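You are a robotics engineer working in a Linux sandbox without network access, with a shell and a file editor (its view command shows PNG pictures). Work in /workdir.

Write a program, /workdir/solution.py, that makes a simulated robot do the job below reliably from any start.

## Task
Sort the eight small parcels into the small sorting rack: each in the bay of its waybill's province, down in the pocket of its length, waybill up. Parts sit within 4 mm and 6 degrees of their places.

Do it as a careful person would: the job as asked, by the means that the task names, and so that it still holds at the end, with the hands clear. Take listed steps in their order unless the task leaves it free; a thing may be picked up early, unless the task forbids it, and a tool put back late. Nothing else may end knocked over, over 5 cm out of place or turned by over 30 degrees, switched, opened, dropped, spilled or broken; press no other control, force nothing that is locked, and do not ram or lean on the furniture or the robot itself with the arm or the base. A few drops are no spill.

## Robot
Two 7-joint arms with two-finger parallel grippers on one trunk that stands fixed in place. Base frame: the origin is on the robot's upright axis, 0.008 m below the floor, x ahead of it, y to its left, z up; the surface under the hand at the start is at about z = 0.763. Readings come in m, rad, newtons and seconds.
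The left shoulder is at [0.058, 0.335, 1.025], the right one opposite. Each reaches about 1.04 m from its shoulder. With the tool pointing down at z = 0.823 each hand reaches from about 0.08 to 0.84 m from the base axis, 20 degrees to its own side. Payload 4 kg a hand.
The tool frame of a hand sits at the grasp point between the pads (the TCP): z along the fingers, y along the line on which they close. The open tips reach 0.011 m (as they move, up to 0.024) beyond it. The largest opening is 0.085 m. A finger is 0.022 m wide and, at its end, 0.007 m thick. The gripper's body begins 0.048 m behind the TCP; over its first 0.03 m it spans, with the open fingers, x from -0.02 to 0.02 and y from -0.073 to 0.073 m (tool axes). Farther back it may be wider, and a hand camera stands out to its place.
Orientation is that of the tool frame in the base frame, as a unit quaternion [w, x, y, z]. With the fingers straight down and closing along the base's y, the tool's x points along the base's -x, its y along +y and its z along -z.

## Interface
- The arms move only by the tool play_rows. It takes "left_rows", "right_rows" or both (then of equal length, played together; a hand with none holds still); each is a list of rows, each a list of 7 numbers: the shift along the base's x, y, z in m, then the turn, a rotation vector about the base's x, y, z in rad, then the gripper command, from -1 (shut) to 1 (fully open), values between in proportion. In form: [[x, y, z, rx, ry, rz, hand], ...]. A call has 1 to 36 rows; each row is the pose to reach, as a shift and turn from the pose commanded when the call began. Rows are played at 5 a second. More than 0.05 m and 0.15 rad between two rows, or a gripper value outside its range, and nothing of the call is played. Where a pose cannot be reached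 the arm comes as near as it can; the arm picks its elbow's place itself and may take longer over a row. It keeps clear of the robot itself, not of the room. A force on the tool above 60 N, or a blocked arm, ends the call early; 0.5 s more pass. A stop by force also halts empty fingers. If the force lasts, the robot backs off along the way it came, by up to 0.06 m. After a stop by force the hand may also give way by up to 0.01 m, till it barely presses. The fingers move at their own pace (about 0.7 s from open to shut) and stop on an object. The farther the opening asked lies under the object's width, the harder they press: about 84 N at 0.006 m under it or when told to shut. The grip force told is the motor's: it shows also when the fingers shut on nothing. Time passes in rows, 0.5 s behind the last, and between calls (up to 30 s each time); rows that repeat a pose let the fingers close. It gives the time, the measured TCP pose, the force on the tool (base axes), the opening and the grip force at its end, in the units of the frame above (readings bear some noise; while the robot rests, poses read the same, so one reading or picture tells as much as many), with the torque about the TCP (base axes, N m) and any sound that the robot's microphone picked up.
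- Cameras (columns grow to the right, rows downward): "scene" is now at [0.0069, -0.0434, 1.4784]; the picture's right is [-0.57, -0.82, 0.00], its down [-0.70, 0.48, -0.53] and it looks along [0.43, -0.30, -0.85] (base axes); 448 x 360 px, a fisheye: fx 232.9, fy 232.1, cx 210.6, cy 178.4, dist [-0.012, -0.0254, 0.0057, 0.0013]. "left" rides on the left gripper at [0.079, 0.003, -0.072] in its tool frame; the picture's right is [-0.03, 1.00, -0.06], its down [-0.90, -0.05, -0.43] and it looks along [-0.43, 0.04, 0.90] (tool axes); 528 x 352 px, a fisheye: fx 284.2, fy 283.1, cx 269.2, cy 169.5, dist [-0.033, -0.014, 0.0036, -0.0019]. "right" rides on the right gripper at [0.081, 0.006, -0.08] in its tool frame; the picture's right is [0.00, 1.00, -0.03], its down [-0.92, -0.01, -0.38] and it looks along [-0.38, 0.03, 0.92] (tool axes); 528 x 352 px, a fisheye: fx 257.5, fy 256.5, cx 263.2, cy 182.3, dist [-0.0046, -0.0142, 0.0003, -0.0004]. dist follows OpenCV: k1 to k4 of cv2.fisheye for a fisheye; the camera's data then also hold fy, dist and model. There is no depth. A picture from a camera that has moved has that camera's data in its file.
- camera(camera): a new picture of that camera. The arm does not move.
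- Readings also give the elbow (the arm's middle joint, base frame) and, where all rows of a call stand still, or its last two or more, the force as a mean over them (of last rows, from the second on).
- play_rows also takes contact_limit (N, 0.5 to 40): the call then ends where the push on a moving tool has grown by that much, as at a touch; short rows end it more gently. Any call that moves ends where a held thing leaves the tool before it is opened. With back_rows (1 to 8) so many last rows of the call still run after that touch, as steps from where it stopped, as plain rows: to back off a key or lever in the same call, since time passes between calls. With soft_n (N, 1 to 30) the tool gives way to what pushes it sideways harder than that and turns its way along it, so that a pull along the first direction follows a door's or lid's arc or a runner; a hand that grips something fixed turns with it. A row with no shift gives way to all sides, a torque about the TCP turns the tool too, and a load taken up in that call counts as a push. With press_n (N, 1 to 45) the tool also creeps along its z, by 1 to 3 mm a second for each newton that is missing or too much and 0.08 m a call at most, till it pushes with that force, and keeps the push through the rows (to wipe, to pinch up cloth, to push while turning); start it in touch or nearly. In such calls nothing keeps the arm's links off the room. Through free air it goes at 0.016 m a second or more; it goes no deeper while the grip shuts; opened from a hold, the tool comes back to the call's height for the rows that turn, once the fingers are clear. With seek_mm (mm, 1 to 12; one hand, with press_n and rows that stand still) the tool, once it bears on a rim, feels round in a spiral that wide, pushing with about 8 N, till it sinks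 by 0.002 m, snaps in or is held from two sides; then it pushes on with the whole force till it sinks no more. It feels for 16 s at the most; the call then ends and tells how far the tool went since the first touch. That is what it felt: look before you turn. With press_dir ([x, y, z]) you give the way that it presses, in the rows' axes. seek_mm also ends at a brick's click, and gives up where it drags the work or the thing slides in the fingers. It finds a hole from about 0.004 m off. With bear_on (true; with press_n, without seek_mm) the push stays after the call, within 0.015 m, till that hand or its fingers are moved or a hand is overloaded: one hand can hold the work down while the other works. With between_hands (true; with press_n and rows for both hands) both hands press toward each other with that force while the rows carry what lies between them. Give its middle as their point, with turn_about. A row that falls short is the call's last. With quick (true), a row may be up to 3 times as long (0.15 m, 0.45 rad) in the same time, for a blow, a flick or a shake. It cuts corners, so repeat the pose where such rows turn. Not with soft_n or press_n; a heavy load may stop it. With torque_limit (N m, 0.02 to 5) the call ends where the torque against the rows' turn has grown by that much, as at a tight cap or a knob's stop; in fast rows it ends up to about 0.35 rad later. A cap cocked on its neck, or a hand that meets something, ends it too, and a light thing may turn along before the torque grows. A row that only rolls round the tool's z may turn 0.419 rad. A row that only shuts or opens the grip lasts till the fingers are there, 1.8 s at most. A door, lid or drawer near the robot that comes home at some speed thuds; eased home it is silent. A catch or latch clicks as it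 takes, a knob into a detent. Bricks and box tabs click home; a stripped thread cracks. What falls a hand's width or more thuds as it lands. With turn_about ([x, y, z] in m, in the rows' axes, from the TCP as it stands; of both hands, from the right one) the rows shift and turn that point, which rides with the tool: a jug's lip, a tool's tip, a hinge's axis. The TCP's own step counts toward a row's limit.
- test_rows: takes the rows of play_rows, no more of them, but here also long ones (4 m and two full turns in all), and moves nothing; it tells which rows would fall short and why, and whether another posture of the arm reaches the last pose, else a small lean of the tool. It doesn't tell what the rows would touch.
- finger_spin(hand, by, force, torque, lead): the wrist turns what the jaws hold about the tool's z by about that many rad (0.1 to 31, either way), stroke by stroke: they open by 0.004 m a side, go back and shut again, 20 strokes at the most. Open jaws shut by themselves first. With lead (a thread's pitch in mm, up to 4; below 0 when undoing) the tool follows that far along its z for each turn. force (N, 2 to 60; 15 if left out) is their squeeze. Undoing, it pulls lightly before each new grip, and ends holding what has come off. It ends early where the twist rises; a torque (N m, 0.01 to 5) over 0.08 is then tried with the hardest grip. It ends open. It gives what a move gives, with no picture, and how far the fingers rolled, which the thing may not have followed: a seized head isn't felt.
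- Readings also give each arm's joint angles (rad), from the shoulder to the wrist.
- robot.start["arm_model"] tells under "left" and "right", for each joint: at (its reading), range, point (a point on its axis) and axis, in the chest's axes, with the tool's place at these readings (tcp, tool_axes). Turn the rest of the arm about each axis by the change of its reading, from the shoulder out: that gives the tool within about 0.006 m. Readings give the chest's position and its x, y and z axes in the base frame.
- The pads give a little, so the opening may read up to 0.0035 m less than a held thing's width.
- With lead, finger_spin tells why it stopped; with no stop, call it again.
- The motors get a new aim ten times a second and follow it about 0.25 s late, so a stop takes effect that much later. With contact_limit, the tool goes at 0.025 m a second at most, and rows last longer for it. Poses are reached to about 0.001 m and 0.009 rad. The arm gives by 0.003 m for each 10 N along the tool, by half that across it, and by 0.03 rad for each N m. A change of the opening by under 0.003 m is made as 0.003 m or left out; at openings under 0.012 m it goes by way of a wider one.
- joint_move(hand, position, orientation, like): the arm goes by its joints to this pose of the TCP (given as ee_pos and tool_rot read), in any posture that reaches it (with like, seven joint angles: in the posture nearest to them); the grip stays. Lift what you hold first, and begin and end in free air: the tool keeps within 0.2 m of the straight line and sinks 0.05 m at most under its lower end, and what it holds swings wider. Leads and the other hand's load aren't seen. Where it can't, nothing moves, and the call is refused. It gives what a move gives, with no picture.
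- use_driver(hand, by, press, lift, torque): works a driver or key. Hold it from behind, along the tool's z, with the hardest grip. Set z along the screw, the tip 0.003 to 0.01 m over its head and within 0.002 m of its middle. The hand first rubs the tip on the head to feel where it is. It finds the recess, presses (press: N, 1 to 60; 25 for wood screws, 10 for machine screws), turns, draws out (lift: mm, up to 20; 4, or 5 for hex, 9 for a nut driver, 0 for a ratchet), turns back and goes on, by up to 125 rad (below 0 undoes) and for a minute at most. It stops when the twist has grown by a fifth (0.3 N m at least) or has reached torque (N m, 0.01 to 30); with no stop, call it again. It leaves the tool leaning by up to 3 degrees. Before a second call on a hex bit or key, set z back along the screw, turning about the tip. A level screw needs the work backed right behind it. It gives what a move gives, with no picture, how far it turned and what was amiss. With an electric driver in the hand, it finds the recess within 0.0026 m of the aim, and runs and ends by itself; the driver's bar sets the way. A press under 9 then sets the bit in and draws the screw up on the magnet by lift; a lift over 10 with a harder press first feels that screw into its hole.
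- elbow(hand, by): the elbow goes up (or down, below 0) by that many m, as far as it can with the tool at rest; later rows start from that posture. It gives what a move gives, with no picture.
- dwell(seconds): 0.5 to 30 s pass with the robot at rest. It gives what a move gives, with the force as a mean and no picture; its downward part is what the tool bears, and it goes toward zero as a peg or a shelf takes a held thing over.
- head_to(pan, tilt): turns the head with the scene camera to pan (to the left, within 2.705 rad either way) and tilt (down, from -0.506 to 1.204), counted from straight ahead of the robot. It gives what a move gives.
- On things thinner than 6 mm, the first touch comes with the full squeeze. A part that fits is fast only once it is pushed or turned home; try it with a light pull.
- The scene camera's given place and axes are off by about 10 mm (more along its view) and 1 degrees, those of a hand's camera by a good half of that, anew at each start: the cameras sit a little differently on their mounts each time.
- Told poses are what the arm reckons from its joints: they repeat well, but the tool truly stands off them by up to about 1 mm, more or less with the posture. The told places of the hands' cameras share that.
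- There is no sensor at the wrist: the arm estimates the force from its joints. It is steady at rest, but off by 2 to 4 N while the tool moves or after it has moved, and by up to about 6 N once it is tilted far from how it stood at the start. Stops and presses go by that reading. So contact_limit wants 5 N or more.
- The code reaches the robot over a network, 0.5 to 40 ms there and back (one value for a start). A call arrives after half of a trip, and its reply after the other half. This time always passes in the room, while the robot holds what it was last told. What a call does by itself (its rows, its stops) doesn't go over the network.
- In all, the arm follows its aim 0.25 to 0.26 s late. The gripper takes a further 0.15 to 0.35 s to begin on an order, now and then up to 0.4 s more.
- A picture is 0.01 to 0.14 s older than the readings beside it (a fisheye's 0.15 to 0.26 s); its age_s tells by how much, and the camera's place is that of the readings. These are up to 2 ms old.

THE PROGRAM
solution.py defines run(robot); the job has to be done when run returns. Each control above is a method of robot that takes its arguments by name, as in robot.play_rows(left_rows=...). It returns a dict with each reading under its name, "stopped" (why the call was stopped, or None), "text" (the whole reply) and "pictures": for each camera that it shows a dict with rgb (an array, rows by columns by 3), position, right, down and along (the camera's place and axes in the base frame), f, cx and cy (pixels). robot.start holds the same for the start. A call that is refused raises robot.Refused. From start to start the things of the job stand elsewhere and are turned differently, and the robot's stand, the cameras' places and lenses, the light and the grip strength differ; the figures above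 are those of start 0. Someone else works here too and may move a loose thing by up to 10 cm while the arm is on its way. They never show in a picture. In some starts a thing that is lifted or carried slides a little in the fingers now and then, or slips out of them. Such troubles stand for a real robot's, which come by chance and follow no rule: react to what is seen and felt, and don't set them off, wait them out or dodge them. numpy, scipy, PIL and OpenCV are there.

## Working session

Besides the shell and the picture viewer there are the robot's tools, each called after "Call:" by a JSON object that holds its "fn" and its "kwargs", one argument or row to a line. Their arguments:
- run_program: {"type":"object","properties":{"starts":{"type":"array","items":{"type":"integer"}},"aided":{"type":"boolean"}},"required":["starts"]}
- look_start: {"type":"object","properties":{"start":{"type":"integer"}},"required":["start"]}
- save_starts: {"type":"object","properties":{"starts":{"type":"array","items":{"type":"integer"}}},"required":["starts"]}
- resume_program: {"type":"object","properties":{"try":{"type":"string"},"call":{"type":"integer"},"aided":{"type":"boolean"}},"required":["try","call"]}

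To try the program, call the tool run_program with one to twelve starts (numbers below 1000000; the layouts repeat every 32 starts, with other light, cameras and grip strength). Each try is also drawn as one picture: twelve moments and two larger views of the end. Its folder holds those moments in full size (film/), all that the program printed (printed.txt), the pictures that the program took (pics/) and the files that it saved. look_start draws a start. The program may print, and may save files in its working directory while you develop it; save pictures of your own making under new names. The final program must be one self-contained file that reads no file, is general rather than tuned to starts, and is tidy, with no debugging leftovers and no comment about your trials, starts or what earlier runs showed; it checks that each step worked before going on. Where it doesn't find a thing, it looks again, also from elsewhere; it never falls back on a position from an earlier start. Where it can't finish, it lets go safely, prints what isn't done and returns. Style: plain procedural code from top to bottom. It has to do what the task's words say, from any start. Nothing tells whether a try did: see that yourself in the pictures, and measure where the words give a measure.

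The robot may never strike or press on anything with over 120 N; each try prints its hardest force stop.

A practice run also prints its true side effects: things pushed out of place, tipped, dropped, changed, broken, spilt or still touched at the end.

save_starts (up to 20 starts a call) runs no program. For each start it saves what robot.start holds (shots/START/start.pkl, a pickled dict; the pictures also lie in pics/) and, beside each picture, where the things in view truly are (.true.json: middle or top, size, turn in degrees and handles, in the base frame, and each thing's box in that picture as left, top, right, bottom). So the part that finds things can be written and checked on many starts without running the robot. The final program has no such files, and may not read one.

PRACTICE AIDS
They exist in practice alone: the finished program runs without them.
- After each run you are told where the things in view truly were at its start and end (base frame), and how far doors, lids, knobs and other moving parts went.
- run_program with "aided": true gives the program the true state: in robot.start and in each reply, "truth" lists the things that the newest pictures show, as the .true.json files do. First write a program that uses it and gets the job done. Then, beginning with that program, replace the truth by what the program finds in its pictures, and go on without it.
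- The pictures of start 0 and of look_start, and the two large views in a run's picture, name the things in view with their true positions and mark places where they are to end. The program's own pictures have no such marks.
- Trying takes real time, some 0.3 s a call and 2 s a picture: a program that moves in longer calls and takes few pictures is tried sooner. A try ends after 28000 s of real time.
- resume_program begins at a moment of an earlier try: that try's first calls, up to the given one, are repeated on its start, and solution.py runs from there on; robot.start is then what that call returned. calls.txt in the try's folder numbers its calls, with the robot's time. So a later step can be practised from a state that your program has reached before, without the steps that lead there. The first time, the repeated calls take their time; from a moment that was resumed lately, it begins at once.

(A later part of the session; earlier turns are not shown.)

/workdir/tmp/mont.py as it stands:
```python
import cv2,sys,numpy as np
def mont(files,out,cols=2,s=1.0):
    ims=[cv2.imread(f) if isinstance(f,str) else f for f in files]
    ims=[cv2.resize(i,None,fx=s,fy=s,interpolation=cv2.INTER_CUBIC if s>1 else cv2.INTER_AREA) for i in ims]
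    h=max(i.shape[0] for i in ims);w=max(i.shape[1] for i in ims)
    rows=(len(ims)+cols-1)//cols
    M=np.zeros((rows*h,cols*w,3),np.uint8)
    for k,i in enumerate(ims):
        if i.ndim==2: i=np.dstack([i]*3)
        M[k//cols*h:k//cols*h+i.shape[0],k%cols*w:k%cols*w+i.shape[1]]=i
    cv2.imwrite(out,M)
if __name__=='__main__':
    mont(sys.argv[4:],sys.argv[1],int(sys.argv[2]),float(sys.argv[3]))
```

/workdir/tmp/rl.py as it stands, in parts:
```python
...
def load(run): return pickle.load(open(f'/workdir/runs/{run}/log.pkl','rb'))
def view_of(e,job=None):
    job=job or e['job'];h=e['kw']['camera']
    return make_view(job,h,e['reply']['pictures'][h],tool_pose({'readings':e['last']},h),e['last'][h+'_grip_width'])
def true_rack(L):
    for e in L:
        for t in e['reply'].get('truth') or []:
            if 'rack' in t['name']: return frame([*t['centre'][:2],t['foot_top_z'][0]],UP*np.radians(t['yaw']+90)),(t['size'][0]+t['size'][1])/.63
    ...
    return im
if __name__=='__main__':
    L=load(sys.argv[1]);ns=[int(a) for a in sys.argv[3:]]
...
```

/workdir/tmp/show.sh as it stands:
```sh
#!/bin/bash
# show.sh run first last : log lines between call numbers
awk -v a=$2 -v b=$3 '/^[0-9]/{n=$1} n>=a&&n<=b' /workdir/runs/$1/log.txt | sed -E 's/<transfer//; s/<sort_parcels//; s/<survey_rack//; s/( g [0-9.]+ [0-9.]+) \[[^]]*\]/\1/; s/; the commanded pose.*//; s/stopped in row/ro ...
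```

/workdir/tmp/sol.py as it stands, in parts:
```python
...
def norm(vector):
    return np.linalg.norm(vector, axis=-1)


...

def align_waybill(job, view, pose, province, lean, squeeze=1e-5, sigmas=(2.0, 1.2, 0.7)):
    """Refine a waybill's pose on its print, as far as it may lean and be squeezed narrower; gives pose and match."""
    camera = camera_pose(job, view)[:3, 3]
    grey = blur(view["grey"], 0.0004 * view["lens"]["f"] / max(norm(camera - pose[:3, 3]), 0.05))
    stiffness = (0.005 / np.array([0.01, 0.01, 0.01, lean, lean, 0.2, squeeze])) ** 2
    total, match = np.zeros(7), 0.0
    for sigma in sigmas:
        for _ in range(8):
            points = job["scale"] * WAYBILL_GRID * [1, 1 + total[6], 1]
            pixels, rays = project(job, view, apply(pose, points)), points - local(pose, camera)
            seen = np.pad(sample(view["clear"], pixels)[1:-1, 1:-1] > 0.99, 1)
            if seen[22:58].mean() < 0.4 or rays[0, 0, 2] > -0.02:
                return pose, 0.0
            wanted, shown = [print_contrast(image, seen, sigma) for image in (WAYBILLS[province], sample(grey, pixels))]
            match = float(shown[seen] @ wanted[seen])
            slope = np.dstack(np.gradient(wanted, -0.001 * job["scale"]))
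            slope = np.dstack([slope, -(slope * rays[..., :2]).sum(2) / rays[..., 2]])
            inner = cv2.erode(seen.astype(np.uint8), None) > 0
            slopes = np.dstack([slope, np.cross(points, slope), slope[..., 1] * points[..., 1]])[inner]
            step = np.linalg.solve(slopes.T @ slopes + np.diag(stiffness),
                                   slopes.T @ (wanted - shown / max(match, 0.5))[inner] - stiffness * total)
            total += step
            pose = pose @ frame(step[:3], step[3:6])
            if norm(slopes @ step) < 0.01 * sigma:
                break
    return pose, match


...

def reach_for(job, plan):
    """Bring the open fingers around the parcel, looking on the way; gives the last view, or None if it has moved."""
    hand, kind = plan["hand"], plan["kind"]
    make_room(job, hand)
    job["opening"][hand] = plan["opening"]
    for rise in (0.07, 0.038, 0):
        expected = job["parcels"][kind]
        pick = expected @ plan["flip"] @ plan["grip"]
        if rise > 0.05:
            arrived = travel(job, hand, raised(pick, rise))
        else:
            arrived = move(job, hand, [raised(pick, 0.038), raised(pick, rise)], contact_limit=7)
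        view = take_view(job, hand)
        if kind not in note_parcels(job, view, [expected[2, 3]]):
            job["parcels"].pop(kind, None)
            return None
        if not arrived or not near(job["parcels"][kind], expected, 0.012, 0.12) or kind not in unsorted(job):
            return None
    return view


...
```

```bash
cd /workdir && tmp/show.sh 012_start2 76 160 | grep -E "grip_parcel|plan_next" ; cd tmp; python3 rl.py 012_start2 1.0 49 57 65 75; python3 - <<'P'
from rl import *
L=load('012_start2')
print(L[50]['job']['scale'],true_rack(L)[1])
for n in (50,51,52,53,54,66,68,70,72): print(n,L[n]['kw'],L[n]['reply']['text'][:600]); 
P
```

```text
82 167.2 r set_opening<grip_parcel [744.1 -289.1 796.6] [3.9 20. -0.2] F [-0.6, 0.7, 0.2] g 0.0515 3.0 
83 168.5 r set_opening<grip_parcel [744.1 -289.1 796.6] [3.9 20. -0.2] F [-0.6, 0.5, -0.3] g 0.0554 0.0 
84 170.4 r set_opening<grip_parcel [743.5 -289.1 795.9] [3.4 20. -0.3] F [0.2, 0.7, -0.4] g 0.0504 0.1 STOP row 3: the held thing left the tool
85 171.9 r set_opening<grip_parcel [743.5 -289.1 795.9] [3.4 20. -0.3] F [0.5, 0.5, -0.3] g 0.0551 0.0 
86 173.4 r set_opening<grip_parcel [743.5 -289. 795.9] [3.4 20. -0.3] F [0.4, 0.7, -0.5] g 0.0493 0.0 
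 plan_next {score: 1.2628, room: 0.0058, kind: (JIANGSU, long), hand: right, pocket: (JIANGSU, long), flip: 1, grip: ([0. , 0. , 0.35]), opening: 0.0686}
96 190.2 r set_opening<grip_parcel [590.2 -401.4 798.3] [21.3 20. -0.3] F [-0.5, 0.1, 0.6] g 0.0515 2.0 
97 191.5 r set_opening<grip_parcel [590.2 -401.3 798.3] [21.3 20. -0.3] F [-0.3, 0.3, 0.6] g 0.0554 0.0 
98 193.0 r set_opening<grip_parcel [590.2 -401.4 798.5] [21.3 20. -0.3] F [-0.2, 0.5, 1.1] g 0.0508 7.1 
99 194.5 r set_opening<grip_parcel [590.2 -401.4 798.5] [21.3 20. -0.3] F [-0.5, 0.3, 0.6] g 0.0554 0.1 
100 196.5 r set_opening<grip_parcel [590. -401.4 798. ] [21.4 20.1 -0.4] F [0.6, 0.5, -0.4] g 0.0493 0.1 STOP row 3: the held thing left the tool
 plan_next {score: 1.2095, room: 0.0089, kind: (ZHEJIANG, short), hand: right, pocket: (ZHEJIANG, short), flip: 1, grip: ([0. , 0.01, 0.35]), opening: 0.0686}
 plan_next {score: 1.2055, room: 0.0084, kind: (ZHEJIANG, short), hand: right, pocket: (ZHEJIANG, short), flip: 1, grip: ([0. , 0.01, 0.35]), opening: 0.0686}
 plan_next {score: 1.2094, room: 0.0074, kind: (ZHEJIANG, short), hand: right, pocket: (ZHEJIANG, short), flip: 1, grip: ([0. , 0.01, 0.35]), opening: 0.0686}
 plan_next {score: 1.2054, room: 0.0091, kind: (ZHEJIANG, short), hand: right, pocket: (ZHEJIANG, short), flip: 1, grip: ([0. , 0.01, 0.35]), opening: 0.0686}
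 plan_next {score: 1.2094, room: 0.0075, kind: (ZHEJIANG, short), hand: right, pocket: (ZHEJIANG, short), flip: 1, grip: ([0. , 0.01, 0.35]), opening: 0.0686}
 plan_next {score: 1.2056, room: 0.0091, kind: (ZHEJIANG, short), hand: right, pocket: (ZHEJIANG, short), flip: 1, grip: ([0. , 0.01, 0.35]), opening: 0.0686}
 plan_next {score: 1.2093, room: 0.0071, kind: (ZHEJIANG, short), hand: right, pocket: (ZHEJIANG, short), flip: 1, grip: ([0. , 0.01, 0.35]), opening: 0.0686}
 plan_next {score: 1.2053, room: 0.009, kind: (ZHEJIANG, short), hand: right, pocket: (ZHEJIANG, short), flip: 1, grip: ([0. , 0.01, 0.35]), opening: 0.0686}
 plan_next {score: 1.2093, room: 0.0071, kind: (ZHEJIANG, short), hand: right, pocket: (ZHEJIANG, short), flip: 1, grip: ([0. , 0.01, 0.35]), opening: 0.0686}
 plan_next {score: 1.2055, room: 0.0092, kind: (ZHEJIANG, short), hand: right, pocket: (ZHEJIANG, short), flip: 1, grip: ([0. , 0.01, 0.35]), opening: 0.0686}
 plan_next {score: 1.2094, room: 0.0069, kind: (ZHEJIANG, short), hand: right, pocket: (ZHEJIANG, short), flip: 1, grip: ([0. , 0.01, 0.35]), opening: 0.0686}
 plan_next {score: 1.2057, room: 0.0087, kind: (ZHEJIANG, short), hand: right, pocket: (ZHEJIANG, short), flip: 1, grip: ([0. , 0.01, 0.35]), opening: 0.0686}
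 plan_next {score: 1.2094, room: 0.0067, kind: (ZHEJIANG, short), hand: right, pocket: (ZHEJIANG, short), flip: 1, grip: ([0. , 0.01, 0.35]), opening: 0.0686}
 plan_next {score: 1.2055, room: 0.0094, kind: (ZHEJIANG, short), hand: right, pocket: (ZHEJIANG, short), flip: 1, grip: ([0. , 0.01, 0.35]), opening: 0.0686}
 plan_next {score: 1.2094, room: 0.007, kind: (ZHEJIANG, short), hand: right, pocket: (ZHEJIANG, short), flip: 1, grip: ([0. , 0.01, 0.35]), opening: 0.0686}
 plan_next {score: 1.2056, room: 0.0093, kind: (ZHEJIANG, short), hand: right, pocket: (ZHEJIANG, short), flip: 1, grip: ([0. , 0.01, 0.35]), opening: 0.0686}
 plan_next {score: 1.2093, room: 0.0074, kind: (ZHEJIANG, short), hand: right, pocket: (ZHEJIANG, short), flip: 1, grip: ([0. , 0.01, 0.35]), opening: 0.0686}
 plan_next {score: 1.2056, room: 0.0091, kind: (ZHEJIANG, short), hand: right, pocket: (ZHEJIANG, short), flip: 1, grip: ([0. , 0.01, 0.35]), opening: 0.0686}
 plan_next {score: 1.2093, room: 0.0067, kind: (ZHEJIANG, short), hand: right, pocket: (ZHEJIANG, short), flip: 1, grip: ([0. , 0.01, 0.35]), opening: 0.0686}
 plan_next {score: 1.2054, room: 0.0095, kind: (ZHEJIANG, short), hand: right, pocket: (ZHEJIANG, short), flip: 1, grip: ([0. , 0.01, 0.35]), opening: 0.0686}
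 plan_next {score: 1.2094, room: 0.0071, kind: (ZHEJIANG, short), hand: right, pocket: (ZHEJIANG, short), flip: 1, grip: ([0. , 0.01, 0.35]), opening: 0.0686}
 plan_next {score: 1.2056, room: 0.0088, kind: (ZHEJIANG, short), hand: right, pocket: (ZHEJIANG, short), flip: 1, grip: ([0. , 0.01, 0.35]), opening: 0.0686}
 plan_next {score: 1.2093, room: 0.0073, kind: (ZHEJIANG, short), hand: right, pocket: (ZHEJIANG, short), flip: 1, grip: ([0. , 0.01, 0.35]), opening: 0.0686}
 plan_next {score: 1.2056, room: 0.009, kind: (ZHEJIANG, short), hand: right, pocket: (ZHEJIANG, short), flip: 1, grip: ([0. , 0.01, 0.35]), opening: 0.0686}
1.0107949500464946 1.0095238095238095
50 {'right_rows': [[0.0, 0.0, 0.0, 0.0, 0.0, 0.0, 0.19909029182159332], [0.0, 0.0, 0.0, 0.0, 0.0, 0.0, 0.19909029182159332], [0.0, 0.0, 0.0, 0.0, 0.0, 0.0, 0.19909029182159332]]} time_s: 117.4
left_ee_pos: [0.4203, 0.3806, 1.0801]
left_tool_rot: [0.002, 0.989, 0.0, 0.15]
left_force: [0.2, 0.1, -1.3]
left_mean force: [0.26, 0.12, -1.28]
left_ft_torque: [0.05, -0.09, 0.09]
left_grip_width: 0.0853
left_grip_force: 0.0
left_joint angles: [-1.271, -0.11, -0.948, 1.848, -0.208, 1.079, 0.387]
left_elbow: [0.037, 0.2839, 1.442]
right_ee_pos: [0.5728, -0.3105, 0.7979]
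right_tool_rot: [0.002, 0.984, -0.009, 0.176]
right_force: [-0.2, 1.4, 0.0]
right_mean force: [-0.27, 1.46, -0.06]
right_ft_torque: [-0.28, -0.09, 0.1]
right_grip_width: 0.0515
right_grip_force: 2.5
right_joint an
51 {'right_rows': [[0.0, 0.0, 0.0, 0.0, 0.0, 0.0, 0.3073255859392403], [0.0, 0.0, 0.0, 0.0, 0.0, 0.0, 0.3073255859392403], [0.0, 0.0, 0.0, 0.0, 0.0, 0.0, 0.3073255859392403]]} time_s: 118.9
left_ee_pos: [0.4203, 0.3806, 1.0801]
left_tool_rot: [0.002, 0.989, 0.0, 0.15]
left_force: [0.3, 0.1, -1.3]
left_mean force: [0.26, 0.13, -1.29]
left_ft_torque: [0.05, -0.09, 0.1]
left_grip_width: 0.0853
left_grip_force: 0.0
left_joint angles: [-1.271, -0.108, -0.948, 1.848, -0.208, 1.079, 0.387]
left_elbow: [0.037, 0.2839, 1.442]
right_ee_pos: [0.5727, -0.3105, 0.7979]
right_tool_rot: [0.002, 0.984, -0.009, 0.176]
right_force: [-0.4, 1.4, -0.1]
right_mean force: [-0.24, 1.46, -0.1]
right_ft_torque: [-0.26, -0.15, 0.08]
right_grip_width: 0.0554
right_grip_force: 0.0
right_joint a
52 {'right_rows': [[0.0, 0.0, 0.0, 0.0, 0.0, 0.0, 0.17556088005688752], [0.0, 0.0, 0.0, 0.0, 0.0, 0.0, 0.17556088005688752], [0.0, 0.0, 0.0, 0.0, 0.0, 0.0, 0.17556088005688752]]} time_s: 120.7
left_ee_pos: [0.4203, 0.3806, 1.0801]
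left_tool_rot: [0.002, 0.989, 0.0, 0.15]
left_force: [0.3, 0.1, -1.3]
left_mean force: [0.25, 0.12, -1.3]
left_ft_torque: [0.05, -0.1, 0.1]
left_grip_width: 0.0853
left_grip_force: 0.1
left_joint angles: [-1.271, -0.11, -0.948, 1.848, -0.208, 1.079, 0.387]
left_elbow: [0.037, 0.2839, 1.442]
right_ee_pos: [0.5727, -0.3107, 0.7972]
right_tool_rot: [0.003, 0.984, -0.01, 0.176]
right_force: [0.3, 0.6, -0.7]
right_mean force: [0.03, 1.1, 0.01]
right_ft_torque: [-0.14, -0.17, 0.15]
right_grip_width: 0.0497
right_grip_force: 0.2
right_joint angles: 
53 {'right_rows': [[0.0, 0.0, 0.0, 0.0, 0.0, 0.0, 0.3073255859392403], [0.0, 0.0, 0.0, 0.0, 0.0, 0.0, 0.3073255859392403], [0.0, 0.0, 0.0, 0.0, 0.0, 0.0, 0.3073255859392403]]} time_s: 122.0
left_ee_pos: [0.4203, 0.3806, 1.0801]
left_tool_rot: [0.002, 0.989, 0.0, 0.15]
left_force: [0.3, 0.2, -1.3]
left_mean force: [0.24, 0.12, -1.32]
left_ft_torque: [0.04, -0.09, 0.09]
left_grip_width: 0.0853
left_grip_force: 0.1
left_joint angles: [-1.271, -0.108, -0.948, 1.848, -0.208, 1.079, 0.387]
left_elbow: [0.037, 0.2839, 1.442]
right_ee_pos: [0.5727, -0.3107, 0.7972]
right_tool_rot: [0.002, 0.984, -0.009, 0.176]
right_force: [-0.1, 0.6, -0.6]
right_mean force: [0.09, 0.6, -0.63]
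right_ft_torque: [-0.13, -0.21, 0.12]
right_grip_width: 0.0554
right_grip_force: 0.1
right_joint a
54 {'right_rows': [[0.0, 0.0, 0.0, 0.0, 0.0, 0.0, 0.1520314682921815], [0.0, 0.0, 0.0, 0.0, 0.0, 0.0, 0.1520314682921815], [0.0, 0.0, 0.0, 0.0, 0.0, 0.0, 0.1520314682921815]]} time_s: 123.5
left_ee_pos: [0.4203, 0.3806, 1.0801]
left_tool_rot: [0.002, 0.989, 0.0, 0.15]
left_force: [0.3, 0.1, -1.3]
left_mean force: [0.24, 0.12, -1.35]
left_ft_torque: [0.04, -0.08, 0.09]
left_grip_width: 0.0853
left_grip_force: 0.1
left_joint angles: [-1.271, -0.108, -0.948, 1.848, -0.208, 1.079, 0.387]
left_elbow: [0.037, 0.2839, 1.442]
right_ee_pos: [0.5727, -0.3107, 0.7972]
right_tool_rot: [0.002, 0.984, -0.009, 0.176]
right_force: [-0.1, 0.6, -0.8]
right_mean force: [0.09, 0.57, -0.62]
right_ft_torque: [-0.12, -0.24, 0.14]
right_grip_width: 0.049
right_grip_force: 0.1
right_joint a
66 {'right_rows': [[0.0, 0.0, 0.0, 0.0, 0.0, 0.0, 0.19909029182159332], [0.0, 0.0, 0.0, 0.0, 0.0, 0.0, 0.19909029182159332], [0.0, 0.0, 0.0, 0.0, 0.0, 0.0, 0.19909029182159332]]} time_s: 142.5
left_ee_pos: [0.4203, 0.3806, 1.0801]
left_tool_rot: [0.002, 0.989, 0.0, 0.15]
left_force: [0.8, 1.3, -1.6]
left_mean force: [0.77, 1.35, -1.62]
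left_ft_torque: [-0.07, 0.01, -0.02]
left_grip_width: 0.0853
left_grip_force: 0.2
left_joint angles: [-1.271, -0.108, -0.948, 1.848, -0.208, 1.079, 0.386]
left_elbow: [0.0372, 0.2841, 1.4431]
right_ee_pos: [0.7362, -0.379, 0.7964]
right_tool_rot: [0.046, 0.95, -0.256, 0.171]
right_force: [-0.2, 0.9, -0.8]
right_mean force: [-0.1, 0.97, -0.71]
right_ft_torque: [-0.23, -0.06, -0.01]
right_grip_width: 0.0511
right_grip_force: 3.0
right_join
68 {'right_rows': [[0.0, 0.0, 0.0, 0.0, 0.0, 0.0, 0.17556088005688752], [0.0, 0.0, 0.0, 0.0, 0.0, 0.0, 0.17556088005688752], [0.0, 0.0, 0.0, 0.0, 0.0, 0.0, 0.17556088005688752]]} time_s: 145.1
left_ee_pos: [0.4203, 0.3806, 1.0801]
left_tool_rot: [0.002, 0.989, 0.0, 0.15]
left_force: [0.8, 1.4, -1.6]
left_mean force: [0.78, 1.34, -1.61]
left_ft_torque: [-0.08, 0.01, -0.03]
left_grip_width: 0.0853
left_grip_force: 0.0
left_joint angles: [-1.271, -0.108, -0.948, 1.848, -0.208, 1.079, 0.386]
left_elbow: [0.0372, 0.2841, 1.4431]
right_ee_pos: [0.7363, -0.3791, 0.7965]
right_tool_rot: [0.046, 0.95, -0.256, 0.171]
right_force: [0.1, 0.6, -0.4]
right_mean force: [-0.01, 0.69, -0.49]
right_ft_torque: [-0.23, -0.02, -0.01]
right_grip_width: 0.0511
right_grip_force: 4.7
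right_joi
70 {'right_rows': [[0.0, 0.0, 0.0, 0.0, 0.0, 0.0, 0.1520314682921815], [0.0, 0.0, 0.0, 0.0, 0.0, 0.0, 0.1520314682921815], [0.0, 0.0, 0.0, 0.0, 0.0, 0.0, 0.1520314682921815]]} time_s: 148.1
left_ee_pos: [0.4203, 0.3806, 1.0801]
left_tool_rot: [0.002, 0.989, 0.0, 0.15]
left_force: [0.8, 1.3, -1.6]
left_mean force: [0.78, 1.35, -1.62]
left_ft_torque: [-0.08, 0.01, -0.02]
left_grip_width: 0.0853
left_grip_force: 0.0
left_joint angles: [-1.271, -0.108, -0.948, 1.848, -0.208, 1.079, 0.386]
left_elbow: [0.0372, 0.2841, 1.4431]
right_ee_pos: [0.7362, -0.379, 0.7964]
right_tool_rot: [0.046, 0.951, -0.255, 0.171]
right_force: [0.1, 0.5, 0.2]
right_mean force: [0.09, 0.68, -0.02]
right_ft_torque: [-0.2, 0.0, -0.07]
right_grip_width: 0.0497
right_grip_force: 5.3
right_joint an
72 {'right_rows': [[0.0, 0.0, 0.0, 0.0, 0.0, 0.0, 0.1285020565274757], [0.0, 0.0, 0.0, 0.0, 0.0, 0.0, 0.1285020565274757], [0.0, 0.0, 0.0, 0.0, 0.0, 0.0, 0.1285020565274757]]} time_s: 151.5
left_ee_pos: [0.4203, 0.3806, 1.0801]
left_tool_rot: [0.002, 0.989, 0.0, 0.15]
left_force: [0.8, 1.3, -1.6]
left_mean force: [0.79, 1.35, -1.63]
left_ft_torque: [-0.08, 0.0, -0.02]
left_grip_width: 0.0853
left_grip_force: 0.0
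left_joint angles: [-1.271, -0.108, -0.948, 1.848, -0.208, 1.079, 0.386]
left_elbow: [0.0372, 0.2841, 1.4431]
right_ee_pos: [0.7351, -0.3791, 0.796]
right_tool_rot: [0.042, 0.951, -0.256, 0.169]
right_force: [1.3, 0.4, -0.4]
right_mean force: [0.34, 0.62, 0.24]
right_ft_torque: [-0.1, 0.14, -0.08]
right_grip_width: 0.0482
right_grip_force: 0.2
right_joint an
```

View /workdir/tmp/a.png

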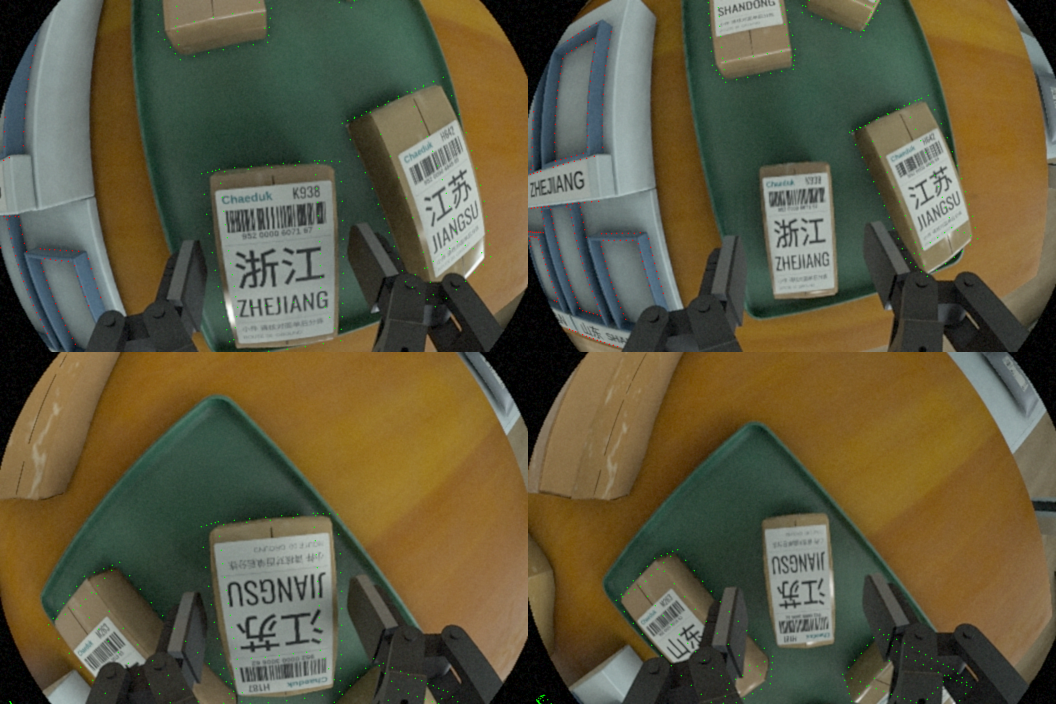

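```bash
cd /workdir && ls runs; cat src/z_grip.py; cd tmp; python3 - <<'P'
from rl import *
import glob,os
for r in sorted(os.listdir('../runs')):
    if not os.path.exists(f'../runs/{r}/log.pkl') or r<'008': continue
    L=load(r)
    try: k=true_rack(L)[1]
    except Exception as e: continue
    out=[];prev={}
    for e in L[1:]:
        if e['name']!='play_rows': continue
        h='left' if 'left_rows' in e['kw'] else 'right'
        c=(e['kw'][h+'_rows'][-1][6]+1)/2*85
        if c<52*k and abs(prev.get(h,0)-c)>0.01:
            out.append(f"{h[0]}{52*k-c:.1f}/{52*k-e['reply'][h+'_grip_width']*1e3:.1f}/{e['reply'][h+'_grip_force']}"+('!' if e['reply']['stopped'] else ''))
        prev[h]=c
    print(r,round(k,3),' '.join(out))
P
```

```text
003_start3
004_start0
005_start0
005_start11
005_start20
005_start26
005_start4
005_start7
006_start0
006_start1
006_start10
007_start1
008_start1
009_start0
009_start15
010_start0
011_start0
012_start15
012_start2
012_start5
012_start6
012_start8
012_start9
def new_job(robot):
    job = {"robot": robot, "readings": dict(robot.start), "opening": dict.fromkeys(HANDS, FULL_OPENING),
           "rack": frame((0.6, 0, 0.755)), "scale": 1.0, "mount_error": {hand: np.zeros(6) for hand in HANDS},
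           "parcels": {}, "heights": {}}
    job["mount"] = {hand: np.linalg.inv(tool_pose(job, hand)) @ told_camera(robot.start["pictures"][hand])
                    for hand in HANDS}
    return job


def run(robot):
    job = new_job(robot)
    turn_cameras_outward(job)
    survey_rack(job)
    look_at_trays(job)
    print(len(job["parcels"]), job["scale"])
    hand = "right"
    kind = min([k for k, p in job["parcels"].items() if p[1, 3] < job["rack"][1, 3]], key=lambda k: job["parcels"][k][0, 3])
    for rise in (0.065, 0.035, 0.035):
        P = job["parcels"][kind]
        G = hand_pose((0, 0, 0), 0 if P[0, 0] > 0 else np.pi, 0.3)
        (travel(job, hand, moved(P @ G, UP * rise)) if rise > .05 else move(job, hand, [moved(P @ G, UP * rise)]))
        note_parcels(job, take_view(job, hand), P[2, 3])
    W = job["scale"] * PARCEL_WIDTH
    for o in (0.08, 0.07, 0.06, 0.05, 0.045, 0.052, W + 0.012):
        set_opening(job, hand, o)
        print(round(o, 4), job["readings"][hand + "_grip_width"], job["readings"][hand + "_grip_force"])
    move(job, hand, [job["parcels"][kind] @ G], contact_limit=8)
    for sq in (0.001, 0.002, 0.003, 0.004):
        set_opening(job, hand, W - sq)
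        print(round(W, 4), sq, job["readings"][hand + "_grip_width"], job["readings"][hand + "_grip_force"])
        take_view(job, hand)
        T = tool_pose(job, hand)
        move(job, hand, [moved(T, UP * 0.03)])
        take_view(job, hand)
        move(job, hand, [T], contact_limit=8)
        set_opening(job, hand, W + 0.012)
    park(job, hand)
009_start0 1.081 r2.2/0.6/11.9 r5.5/0.9/42.6 r2.2/0.6/21.7 r2.2/0.6/20.5 r2.2/0.6/11.5 r5.5/0.9/48.8 r2.2/0.6/19.8 r2.2/0.3/10.7 r5.5/0.9/47.2 l2.2/0.6/11.6 l5.5/0.9/40.6 l2.2/0.3/12.4 l5.5/0.9/50.6
009_start15 1.067 r2.7/0.7/5.3 r6.0/1.1/13.4 r2.7/0.7/6.2 r6.0/1.1/13.1 l2.7/0.7/8.3 l6.0/1.1/13.3 l2.7/0.7/7.5 l6.0/1.1/16.6 l2.7/-2.1/13.0 l6.0/-1.7/21.0 l2.7/0.7/7.2 l6.0/1.1/13.0 l2.7/0.7/5.7 l6.0/1.1/13.1 r2.7/0.7/5.8 r6.0/1.1/13.1 r2.7/0.7/5.6 r6.0/1.1/12.8 r2.7/0.7/5.8 r6.0/1.1/13.0Traceback (most recent call last):
  File "<stdin>", line 10, in <module>
KeyError: 'name'
```

```bash
cd /workdir/tmp; cat > gr.py <<'P'
from rl import *
import glob,os
for r in sorted(os.listdir('../runs')):
    if not os.path.exists(f'../runs/{r}/log.pkl') or r<sys.argv[1]: continue
    L=load(r)
    try: k=true_rack(L)[1]
    except Exception as e: k=[e['job']['scale'] for e in L if 'job' in e][-1]
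    out=[];prev={}
    for e in L[1:]:
        if e.get('name')!='play_rows': continue
        h='left' if 'left_rows' in e['kw'] else 'right'
        c=(e['kw'][h+'_rows'][-1][6]+1)/2*85
        if c<52*k and abs(prev.get(h,0)-c)>0.01:
            out.append(f"{h[0]}{52*k-c:.1f}/{52*k-e['reply'][h+'_grip_width']*1e3:.1f}/{e['reply'][h+'_grip_force']}"+('!' if e['reply']['stopped'] else ''))
        prev[h]=c
    print(r,round(k,3),' '.join(out))
P
python3 gr.py 012; cat ../runs/00[678]*/printed.txt ../runs/01[01]*/printed.txt | cut -c1-150 | head -80
```

```text
012_start15 1.067 r1.4/-0.9/0.4! r2.4/1.1/3.5 r3.4/1.1/7.2 r4.4/1.5/9.7 r4.4/0.7/13.4 l1.4/0.3/2.6 l2.4/0.7/4.1 l3.4/0.7/8.7 l4.4/1.1/11.9 l4.4/1.1/11.3 l4.4/1.1/11.7 l4.4/1.1/12.1 l4.4/1.1/11.9 r4.4/1.1/11.9 r4.4/1.1/11.6 r4.4/1.1/11.7
012_start2 1.01 r1.5/1.0/2.5 r2.5/2.8/0.2! r3.5/3.5/0.1 r1.5/1.4/3.0 r2.5/1.4/4.7 r3.5/2.8/5.3 r4.5/4.3/0.2! r1.5/1.0/3.0 r2.5/2.1/0.1! r3.5/3.2/0.0 r1.5/1.0/2.0 r2.5/1.7/7.1 r3.5/3.2/0.1!
012_start5 0.925 r1.7/0.6/6.8 r2.7/0.9/10.1 r2.7/0.9/7.0 r3.7/0.9/10.8 r3.7/0.9/15.0 r3.7/0.9/13.4 l1.7/0.6/5.7 l2.7/0.9/10.2 l2.7/0.9/8.6 l3.7/0.9/16.2 l3.7/0.9/13.4 l3.7/0.9/12.7
012_start6 1.038 
012_start8 1.078 r1.4/0.1/6.1 r2.4/0.1/8.7 r3.4/0.1/18.7 r3.4/0.1/18.9 r3.4/0.5/19.3 r3.4/0.1/19.7 r3.4/0.1/19.1 l1.4/0.1/5.7! l2.4/0.1/9.1 l2.4/0.1/13.9 l2.4/0.1/10.9
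012_start9 1.076 r1.2/0.4/2.2 r2.2/0.7/7.8 r3.2/1.1/10.5 r3.2/1.1/12.1 r3.2/1.1/12.5 r3.2/1.1/12.2 l1.2/-0.0/2.5 l2.2/0.7/7.5 l3.2/0.7/10.2 l3.2/1.1/10.8 l3.2/1.1/13.8 l3.2/1.1/12.7
Traceback (most recent call last):
  File "solution.py", line 793, in run
    _run(_Proxy(robot))
    ~~~~^^^^^^^^^^^^^^^
  File "solution.py", line 713, in run
    turn_cameras_outward(job)
    ~~~~~~~~~~~~~~~~~~~~^^^^^
  File "solution.py", line 616, in turn_cameras_outward
    park(job, hand)
    ~~~~^^^^^^^^^^^
  File "solution.py", line 604, in park
    return near(tool_pose(job, hand), pose, 0.03, 0.2) or travel(job, hand, pose)
                                                          ~~~~~~^^^^^^^^^^^^^^^^^
  File "solution.py", line 598, in travel
    return move(job, hand, [at_height(end, height) for end in (start, pose) if end[2, 3] < height] + [pose])
  File "solution.py", line 585, in move
    if play(job, hand, [offset(start, pose) for pose in poses[first:first + 26]], **options):
       ~~~~^^^^^^^^^^^^^^^^^^^^^^^^^^^^^^^^^^^^^^^^^^^^^^^^^^^^^^^^^^^^^^^^^^^^^^^^^^^^^^^^^
  File "solution.py", line 573, in play
    reply = job["robot"].play_rows(**{hand + "_rows": [[*np.ravel(step).tolist(), command] for step in steps]},
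  File "solution.py", line 765, in call
    r = getattr(self._r, name)(**kw)
Refused: row 1 steps farther than a row can; nothing moved
Traceback (most recent call last):
  File "solution.py", line 793, in run
    _run(_Proxy(robot))
    ~~~~^^^^^^^^^^^^^^^
  File "solution.py", line 713, in run
    turn_cameras_outward(job)
    ~~~~~~~~~~~~~~~~~~~~^^^^^
  File "solution.py", line 616, in turn_cameras_outward
    park(job, hand)
    ~~~~^^^^^^^^^^^
  File "solution.py", line 604, in park
    return near(tool_pose(job, hand), pose, 0.03, 0.2) or travel(job, hand, pose)
                                                          ~~~~~~^^^^^^^^^^^^^^^^^
  File "solution.py", line 598, in travel
    return move(job, hand, [at_height(end, height) for end in (start, pose) if end[2, 3] < height] + [pose])
  File "solution.py", line 585, in move
    if play(job, hand, [offset(start, pose) for pose in poses[first:first + 26]], **options):
       ~~~~^^^^^^^^^^^^^^^^^^^^^^^^^^^^^^^^^^^^^^^^^^^^^^^^^^^^^^^^^^^^^^^^^^^^^^^^^^^^^^^^^
  File "solution.py", line 573, in play
    reply = job["robot"].play_rows(**{hand + "_rows": [[*np.ravel(step).tolist(), command] for step in steps]},
  File "solution.py", line 765, in call
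    r = getattr(self._r, name)(**kw)
Refused: row 1 steps farther than a row can; nothing moved
Traceback (most recent call last):
  File "solution.py", line 793, in run
    _run(_Proxy(robot))
    ~~~~^^^^^^^^^^^^^^^
  File "solution.py", line 713, in run
    turn_cameras_outward(job)
    ~~~~~~~~~~~~~~~~~~~~^^^^^
  File "solution.py", line 616, in turn_cameras_outward
    park(job, hand)
    ~~~~^^^^^^^^^^^
  File "solution.py", line 604, in park
    return near(tool_pose(job, hand), pose, 0.03, 0.2) or travel(job, hand, pose)
                                                          ~~~~~~^^^^^^^^^^^^^^^^^
  File "solution.py", line 598, in travel
    return move(job, hand, [at_height(end, height) for end in (start, pose) if end[2, 3] < height] + [pose])
  File "solution.py", line 585, in move
    if play(job, hand, [offset(start, pose) for pose in poses[first:first + 26]], **options):
       ~~~~^^^^^^^^^^^^^^^^^^^^^^^^^^^^^^^^^^^^^^^^^^^^^^^^^^^^^^^^^^^^^^^^^^^^^^^^^^^^^^^^^
  File "solution.py", line 573, in play
    reply = job["robot"].play_rows(**{hand + "_rows": [[*np.ravel(step).tolist(), command] for step in steps]},
  File "solution.py", line 765, in call
```

```bash
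cd /workdir/tmp; cat > sq.py <<'P'
from rl import *
import sol,os,inspect
src=inspect.getsource(sol.align_waybill).replace('return pose, match','return pose, match, total[6]').replace('return pose, 0.0','return pose,0.0,0').replace('def align_waybill','def align7')
exec(src,sol.__dict__)
if __name__=='__main__':
  for r in sys.argv[1:]:
    L=load(r);out=[];before=None
    for e in L[1:]:
        if e.get('name')!='camera': continue
        if e['chain'].startswith('reach_for'): before=e
        elif e['chain'].startswith('put_in') and before:
            job=before['job'];v0=view_of(before);v1=view_of(e,job);h=e['kw']['camera']
            kind=min(job['parcels'],key=lambda k:norm(job['parcels'][k][:3,3]-v0['tool'][:3,3]))
            p0,m0,s0=sol.align7(job,v0,job['parcels'][kind],kind[0],0.3,0.05)
            p1,m1,s1=sol.align7(job,v1,v1['tool']@np.linalg.inv(v0['tool'])@p0,kind[0],0.3,0.05)
            out.append(f"{h[0]}{e['last'][h+'_grip_force']}N/{job['scale']*52-e['last'][h+'_grip_width']*1e3:.1f}mm/{s0*100:.1f}>{s1*100:.1f}={100*(s0-s1):.2f}%");before=None
    print(r,' '.join(out))
P
python3 sq.py 012_start5 012_start8 012_start9 012_start15; python3 sq.py 009_start0 009_start15
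```

```text
012_start5 r10.8N/0.8mm/-0.6>-1.8=1.23% r11.0N/0.8mm/-0.4>-1.7=1.31% r14.2N/0.8mm/-0.5>-1.0=0.48% r12.6N/0.8mm/-0.9>-2.1=1.20% l9.9N/0.8mm/0.0>-1.7=1.71% l15.4N/0.8mm/-0.4>-1.9=1.58% l13.5N/0.8mm/-0.1>-2.0=1.91% l12.8N/0.8mm/-0.2>-1.1=0.88%
012_start8 r18.6N/0.3mm/-0.1>-0.5=0.35% r18.9N/0.3mm/-0.1>-0.5=0.44% r19.3N/0.7mm/-0.6>-1.2=0.57% r19.6N/0.3mm/-0.2>-0.0=-0.19% r19.2N/0.7mm/-1.2>-1.1=-0.17% l13.9N/0.3mm/-0.3>-0.4=0.17% l10.6N/0.3mm/-2.0>-0.6=-1.39%
012_start9 r10.0N/1.5mm/-0.2>-2.1=1.83% r11.5N/1.5mm/0.8>-1.4=2.20% r12.1N/1.5mm/0.3>-1.2=1.47% r12.7N/1.5mm/0.0>-2.1=2.07% l10.8N/1.1mm/-0.6>-2.1=1.53% l11.0N/1.5mm/-0.8>-2.6=1.74% l12.0N/1.5mm/-1.1>-3.5=2.48% l13.2N/1.5mm/-0.3>-1.2=0.92%
012_start15 r9.7N/1.6mm/-0.4>-2.7=2.29% r13.2N/1.2mm/-1.2>-2.4=1.28% l11.5N/1.2mm/-0.1>-1.5=1.37% l11.4N/1.2mm/-0.2>-1.9=1.72% l11.9N/1.2mm/0.1>-1.5=1.57% l11.9N/1.2mm/-0.1>-2.0=1.90% r11.5N/1.2mm/-0.1>-1.6=1.51% r11.9N/1.2mm/0.3>-1.9=2.20% r11.7N/1.2mm/-0.2>-1.7=1.49%
009_start0 
009_start15 
```

```bash
cd /workdir; cp solution.py tmp/solution_v2.py; for r in 5 8 9 15; do grep -m1 -B2 grip_parcel runs/012_start$r/log.txt | head -1; done; cat > solution.py <<'P'
import numpy as np
def run(robot):
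    W=robot.start["right_grip_width"]-0.016
    def rows(o,zs): 
        return robot.play_rows(right_rows=[[0,0,z,0,0,0,2*o/0.085-1] for z in zs])
    print("W",W)
    for s in (0.6,1.0,1.4,1.7,2.0,2.3,2.6,2.9,3.3,3.8,4.4,5,6,7,9):
        r=rows(W-s/1e3,[0,0,0]); a=(round((W-r["right_grip_width"])*1e3,1),r["right_grip_force"],r["stopped"],r["right_force"][2])
        if r["right_grip_force"]<1 and s>2.1: print(s,a,"broken"); break
        b=None
        if 1<r["right_grip_force"]<4.5:
            r=rows(W-s/1e3,[0.01,0.02,0.035,0.035,0.035]); b=(round((W-r["right_grip_width"])*1e3,1),r["right_grip_force"],r["stopped"],r["right_force"][2])
            z=robot.start["right_ee_pos"][2]-r["right_ee_pos"][2]
            robot.camera(camera="right")
            if r["right_grip_force"]<0.6: rows(W+0.016,[0,0,0]); rows(W+0.016,[z/3,2*z/3,z,z])
            else: rows(W-s/1e3,[z/3,2*z/3,z,z])
        print(s,a,b)
        rows(W+0.004,[0,0,0])
P
```

```text
48 PIC right reach_for<transfer 135 18
50 PIC right reach_for<transfer 129 17
49 PIC right reach_for<transfer 130 17
49 PIC right reach_for<transfer 129 17
```

Call:
{"fn": "resume_program", "kwargs": {
  "try": "012_start2",
  "call": 49
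}}

```text
start 2: the program ran to its end; ended at 167 s after 39 calls; force stops 0; side effects: small zhejiang short broken; picture: runs/013_start2/film.png
truly, at the start (base frame, m): long small parcel middle [0.587, 0.345, 0.775], turned 58.0 degrees; short small parcel middle [0.541, 0.266, 0.778], turned -152.0 degrees; short small parcel middle [0.767, -0.376, 0.776], turned 61.0 degrees; long small parcel middle [0.744, -0.289, 0.773], turned -86.0 degrees; short small parcel middle [0.74, 0.318, 0.779], turned -145.0 degrees; long small parcel middle [0.59, -0.402, 0.774], turned -69.0 degrees; long small parcel middle [0.732, 0.215, 0.776], turned -95.0 degrees; short small parcel middle [0.573, -0.311, 0.777], turned -91.0 degrees; small sorting rack middle [0.611, -0.04, 0.788], turned -90.0 degrees; grey post tray middle [0.649, 0.289, 0.757], turned -101.0 degrees; green post tray middle [0.671, -0.341, 0.757], turned -84.0 degrees
truly, at the end (base frame, m): long small parcel middle [0.587, 0.345, 0.775], turned 58.0 degrees; short small parcel middle [0.541, 0.266, 0.778], turned -152.0 degrees; short small parcel middle [0.766, -0.376, 0.776], turned 61.0 degrees; long small parcel middle [0.744, -0.289, 0.773], turned -86.0 degrees; short small parcel middle [0.74, 0.318, 0.779], turned -145.0 degrees; long small parcel middle [0.59, -0.402, 0.774], turned -69.0 degrees; long small parcel middle [0.732, 0.215, 0.776], turned -95.0 degrees; short small parcel middle [0.575, -0.311, 0.777], turned -91.0 degrees; green post tray middle [0.671, -0.341, 0.757], turned -84.0 degrees; small sorting rack middle [0.611, -0.04, 0.788], turned -90.0 degrees; parcel middle [0.973, -0.331, 0.807], turned -140.0 degrees; grey post tray middle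 [0.649, 0.289, 0.757], turned -101.0 degrees
W 0.053099999999999994
0.6 (0.5, 0.9, None, 0.0) None
1.0 (0.5, 0.2, None, 0.0) None
1.4 (0.5, 0.5, None, -0.1) None
1.7 (1.6, 2.2, None, 0.2) (1.6, 2.1, None, -1.6)
2.0 (1.3, 1.7, None, -0.8) (1.3, 1.5, None, -2.0)
2.3 (1.6, 4.3, None, -0.3) (1.6, 3.1, None, -1.6)
2.6 (2.0, 4.8, None, 0.0) None
2.9 (2.3, 6.2, None, 0.1) None
3.3 (2.3, 5.5, None, 0.2) None
3.8 (2.7, 6.0, None, -0.1) None
4.4 (3.4, 7.1, None, -0.2) None
5 (3.8, 6.6, None, -0.4) None
6 (4.9, 7.0, None, 0.2) None
7 (5.9, 7.5, None, -0.1) None
9 (7.7, 8.0, None, -0.1) None
```

```bash
cd /workdir; ls runs/013_start2 runs/013_start2/pics runs/013_start2/film; cat tmp/mont.py; cd tmp; python3 - <<'P'
import cv2,glob
from mont import mont
f=sorted(glob.glob('../runs/013_start2/pics/*right.png'))
print(f)
mont([cv2.imread(x) for x in f[-4:]],'a.png',2,1.0)
P
tail -8 ../runs/013_start2/calls.txt | cut -c1-200
```

```text
runs/013_start2:
calls.txt
film
film.png
pics
printed.txt
solution.py

runs/013_start2/film:
00_0s.png
01_17s.png
02_30s.png
03_50s.png
04_63s.png
05_75s.png
06_89s.png
07_102s.png
08_115s.png
09_135s.png
10_150s.png
11_167s.png

runs/013_start2/pics:
067_right.json
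067_right.png
077_right.json
077_right.png
083_right.json
083_right.png
089_right.json
089_right.png
import cv2,sys,numpy as np
def mont(files,out,cols=2,s=1.0):
    ims=[cv2.imread(f) if isinstance(f,str) else f for f in files]
    ims=[cv2.resize(i,None,fx=s,fy=s,interpolation=cv2.INTER_CUBIC if s>1 else cv2.INTER_AREA) for i in ims]
    h=max(i.shape[0] for i in ims);w=max(i.shape[1] for i in ims)
    rows=(len(ims)+cols-1)//cols
    M=np.zeros((rows*h,cols*w,3),np.uint8)
    for k,i in enumerate(ims):
        if i.ndim==2: i=np.dstack([i]*3)
        M[k//cols*h:k//cols*h+i.shape[0],k%cols*w:k%cols*w+i.shape[1]]=i
    cv2.imwrite(out,M)
if __name__=='__main__':
    mont(sys.argv[4:],sys.argv[1],int(sys.argv[2]),float(sys.argv[3]))
['../runs/013_start2/pics/067_right.png', '../runs/013_start2/pics/077_right.png', '../runs/013_start2/pics/083_right.png', '../runs/013_start2/pics/089_right.png']
81 156.3 s play_rows
82 157.8 s play_rows
83 159.3 s play_rows
84 160.8 s play_rows
85 162.3 s play_rows
86 163.8 s play_rows
87 165.5 s play_rows
88 167.0 s play_rows
```

View /workdir/tmp/a.png

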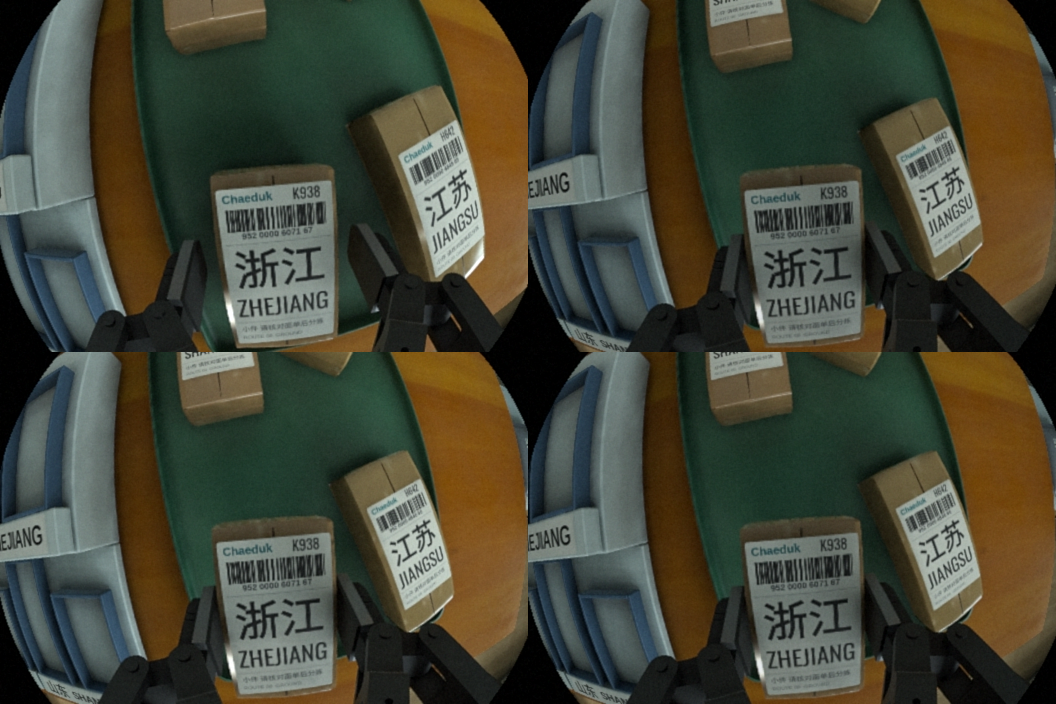

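```bash
cd /workdir; grep -h "grip_parcel.*STOP" runs/012_start{8,15}/log.txt | cut -c1-250; cd tmp; python3 - <<'P'
from sq import *
L=load('012_start2')
for a,b in ((49,57),(65,75),(81,89),(95,103)):
    job=L[a]['job'];v0=view_of(L[a]);v1=view_of(L[b],job)
    kind=min(job['parcels'],key=lambda k:norm(job['parcels'][k][:3,3]-v0['tool'][:3,3]))
    print(kind,sol.align7(job,v0,job['parcels'][kind],kind[0],1e-5,0.2)[1:],sol.align7(job,v1,job['parcels'][kind],kind[0],1e-5,0.2,(3,2,2,1.2,.7))[1:])
print(L[52]['reply']['text'][600:])
P
cd ..; cat > solution.py <<'P'
import numpy as np
def run(robot):
    W=0.05256
    def rows(o,zs): 
        return robot.play_rows(right_rows=[[0,0,z,0,0,0,2*o/0.085-1] for z in zs])
    for s in (1.6,2.6,2.6,2.6,3.6,3.6,3.6,4.6,4.6):
        r=rows(W-s/1e3,[0,0,0]); a=(round((W-r["right_grip_width"])*1e3,1),r["right_grip_force"],r["stopped"],r["time_s"])
        print(s,a)
        r=rows(W+0.003,[0,0,0]); print("  ",round((W-r["right_grip_width"])*1e3,1),r["right_grip_force"],r["time_s"])
    robot.camera(camera="right")
P
```

```text
139 273.7 l set_opening<grip_parcel<transfer [490.8 175.1 799.1] [-45.4  20.1   0.2] F [-0.2, 0.4, 2.5] g 0.0559 5.7 [-0.   0.6 -0.3  2.1 -0.   0.1  0.6] STOP stopped in row 3 (left hand): the held thing left the tool; the commanded pose is now the m
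50 120.4 r set_opening<grip_parcel<transfer [ 719.8 -394.5  804.9] [62.5 20.1 -0.2] F [0.6, -0.2, -0.6] g 0.0564 0.4 [-0.6  1.2 -1.   1.   0.7  1.1  1. ] STOP stopped in row 3 (right hand): the held thing left the tool; the commanded pose is now the 
('ZHEJIANG', 'short') (0.9561479091644287, np.float64(-0.0023973055917198265)) (0.9422520399093628, np.float64(-0.17771320209264624))
('JIANGSU', 'short') (0.9671409130096436, np.float64(-9.595932576975829e-05)) (0.3371320068836212, np.float64(0.5151189920740815))
('SHANDONG', 'long') (0.9574652910232544, np.float64(7.23479516750484e-05)) (0.9384500980377197, np.float64(-0.16463128193410864))
('JIANGSU', 'long') (0.9543766975402832, np.float64(-0.0023418348776112303)) (0.9269237518310547, np.float64(-0.190346721295606))
[-0.239, 0.695, -0.419, 1.976, 1.107, 0.319, -1.093]
right_elbow: [0.3178, -0.3991, 1.3502]
right joints allow a turn about the tool's z of: [4.189, -4.363]
chest position: [0.0001, 0.0001, 1.0247]
chest axes: [[1.0, 0.0, 0.0], [0.0, 1.0, 0.0], [0.0, 0.0, 1.0]]
head pan, tilt: [0.133, 0.993]
heard: crack
stopped in row 3 (right hand): the held thing left the tool; the commanded pose is now the measured one
```

Call:
{"fn": "resume_program", "kwargs": {
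  "try": "012_start2",
  "call": 49
}}

```text
start 2: the program ran to its end; ended at 141 s after 19 calls; force stops 0; side effects: small zhejiang short broken; picture: runs/014_start2/film.png
truly, at the start (base frame, m): long small parcel middle [0.587, 0.345, 0.775], turned 58.0 degrees; short small parcel middle [0.541, 0.266, 0.778], turned -152.0 degrees; short small parcel middle [0.767, -0.376, 0.776], turned 61.0 degrees; long small parcel middle [0.744, -0.289, 0.773], turned -86.0 degrees; short small parcel middle [0.74, 0.318, 0.779], turned -145.0 degrees; long small parcel middle [0.59, -0.402, 0.774], turned -69.0 degrees; long small parcel middle [0.732, 0.215, 0.776], turned -95.0 degrees; short small parcel middle [0.573, -0.311, 0.777], turned -91.0 degrees; small sorting rack middle [0.611, -0.04, 0.788], turned -90.0 degrees; grey post tray middle [0.649, 0.289, 0.757], turned -101.0 degrees; green post tray middle [0.671, -0.341, 0.757], turned -84.0 degrees
truly, at the end (base frame, m): long small parcel middle [0.587, 0.345, 0.775], turned 58.0 degrees; short small parcel middle [0.541, 0.266, 0.778], turned -152.0 degrees; short small parcel middle [0.767, -0.376, 0.776], turned 61.0 degrees; long small parcel middle [0.744, -0.289, 0.773], turned -86.0 degrees; short small parcel middle [0.74, 0.318, 0.779], turned -145.0 degrees; long small parcel middle [0.59, -0.402, 0.774], turned -69.0 degrees; long small parcel middle [0.732, 0.215, 0.776], turned -95.0 degrees; short small parcel middle [0.574, -0.311, 0.777], turned -91.0 degrees; green post tray middle [0.671, -0.341, 0.757], turned -84.0 degrees; small sorting rack middle [0.611, -0.04, 0.788], turned -90.0 degrees; parcel middle [0.973, -0.331, 0.807], turned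 -140.0 degrees; grey post tray middle [0.649, 0.289, 0.757], turned -101.0 degrees
1.6 (1.1, 2.5, None, 116.3)
   -2.8 0.0 117.8
2.6 (2.6, 0.1, 'stopped in row 3 (right hand): the held thing left the tool; the commanded pose is now the measured one', 119.6)
   -3.6 0.1 120.9
2.6 (2.6, 0.1, None, 122.4)
   -3.6 0.0 123.7
2.6 (2.6, 0.1, None, 125.0)
   -3.6 0.0 126.5
3.6 (3.6, 0.0, None, 128.0)
   -3.6 0.1 129.3
3.6 (3.6, 0.0, None, 130.8)
   -3.6 0.2 132.3
3.6 (3.6, 0.1, None, 133.6)
   -3.6 0.1 135.1
4.6 (4.7, 0.2, None, 136.6)
   -3.6 0.1 138.1
4.6 (4.7, 0.0, None, 139.6)
   -3.6 0.0 141.1
```

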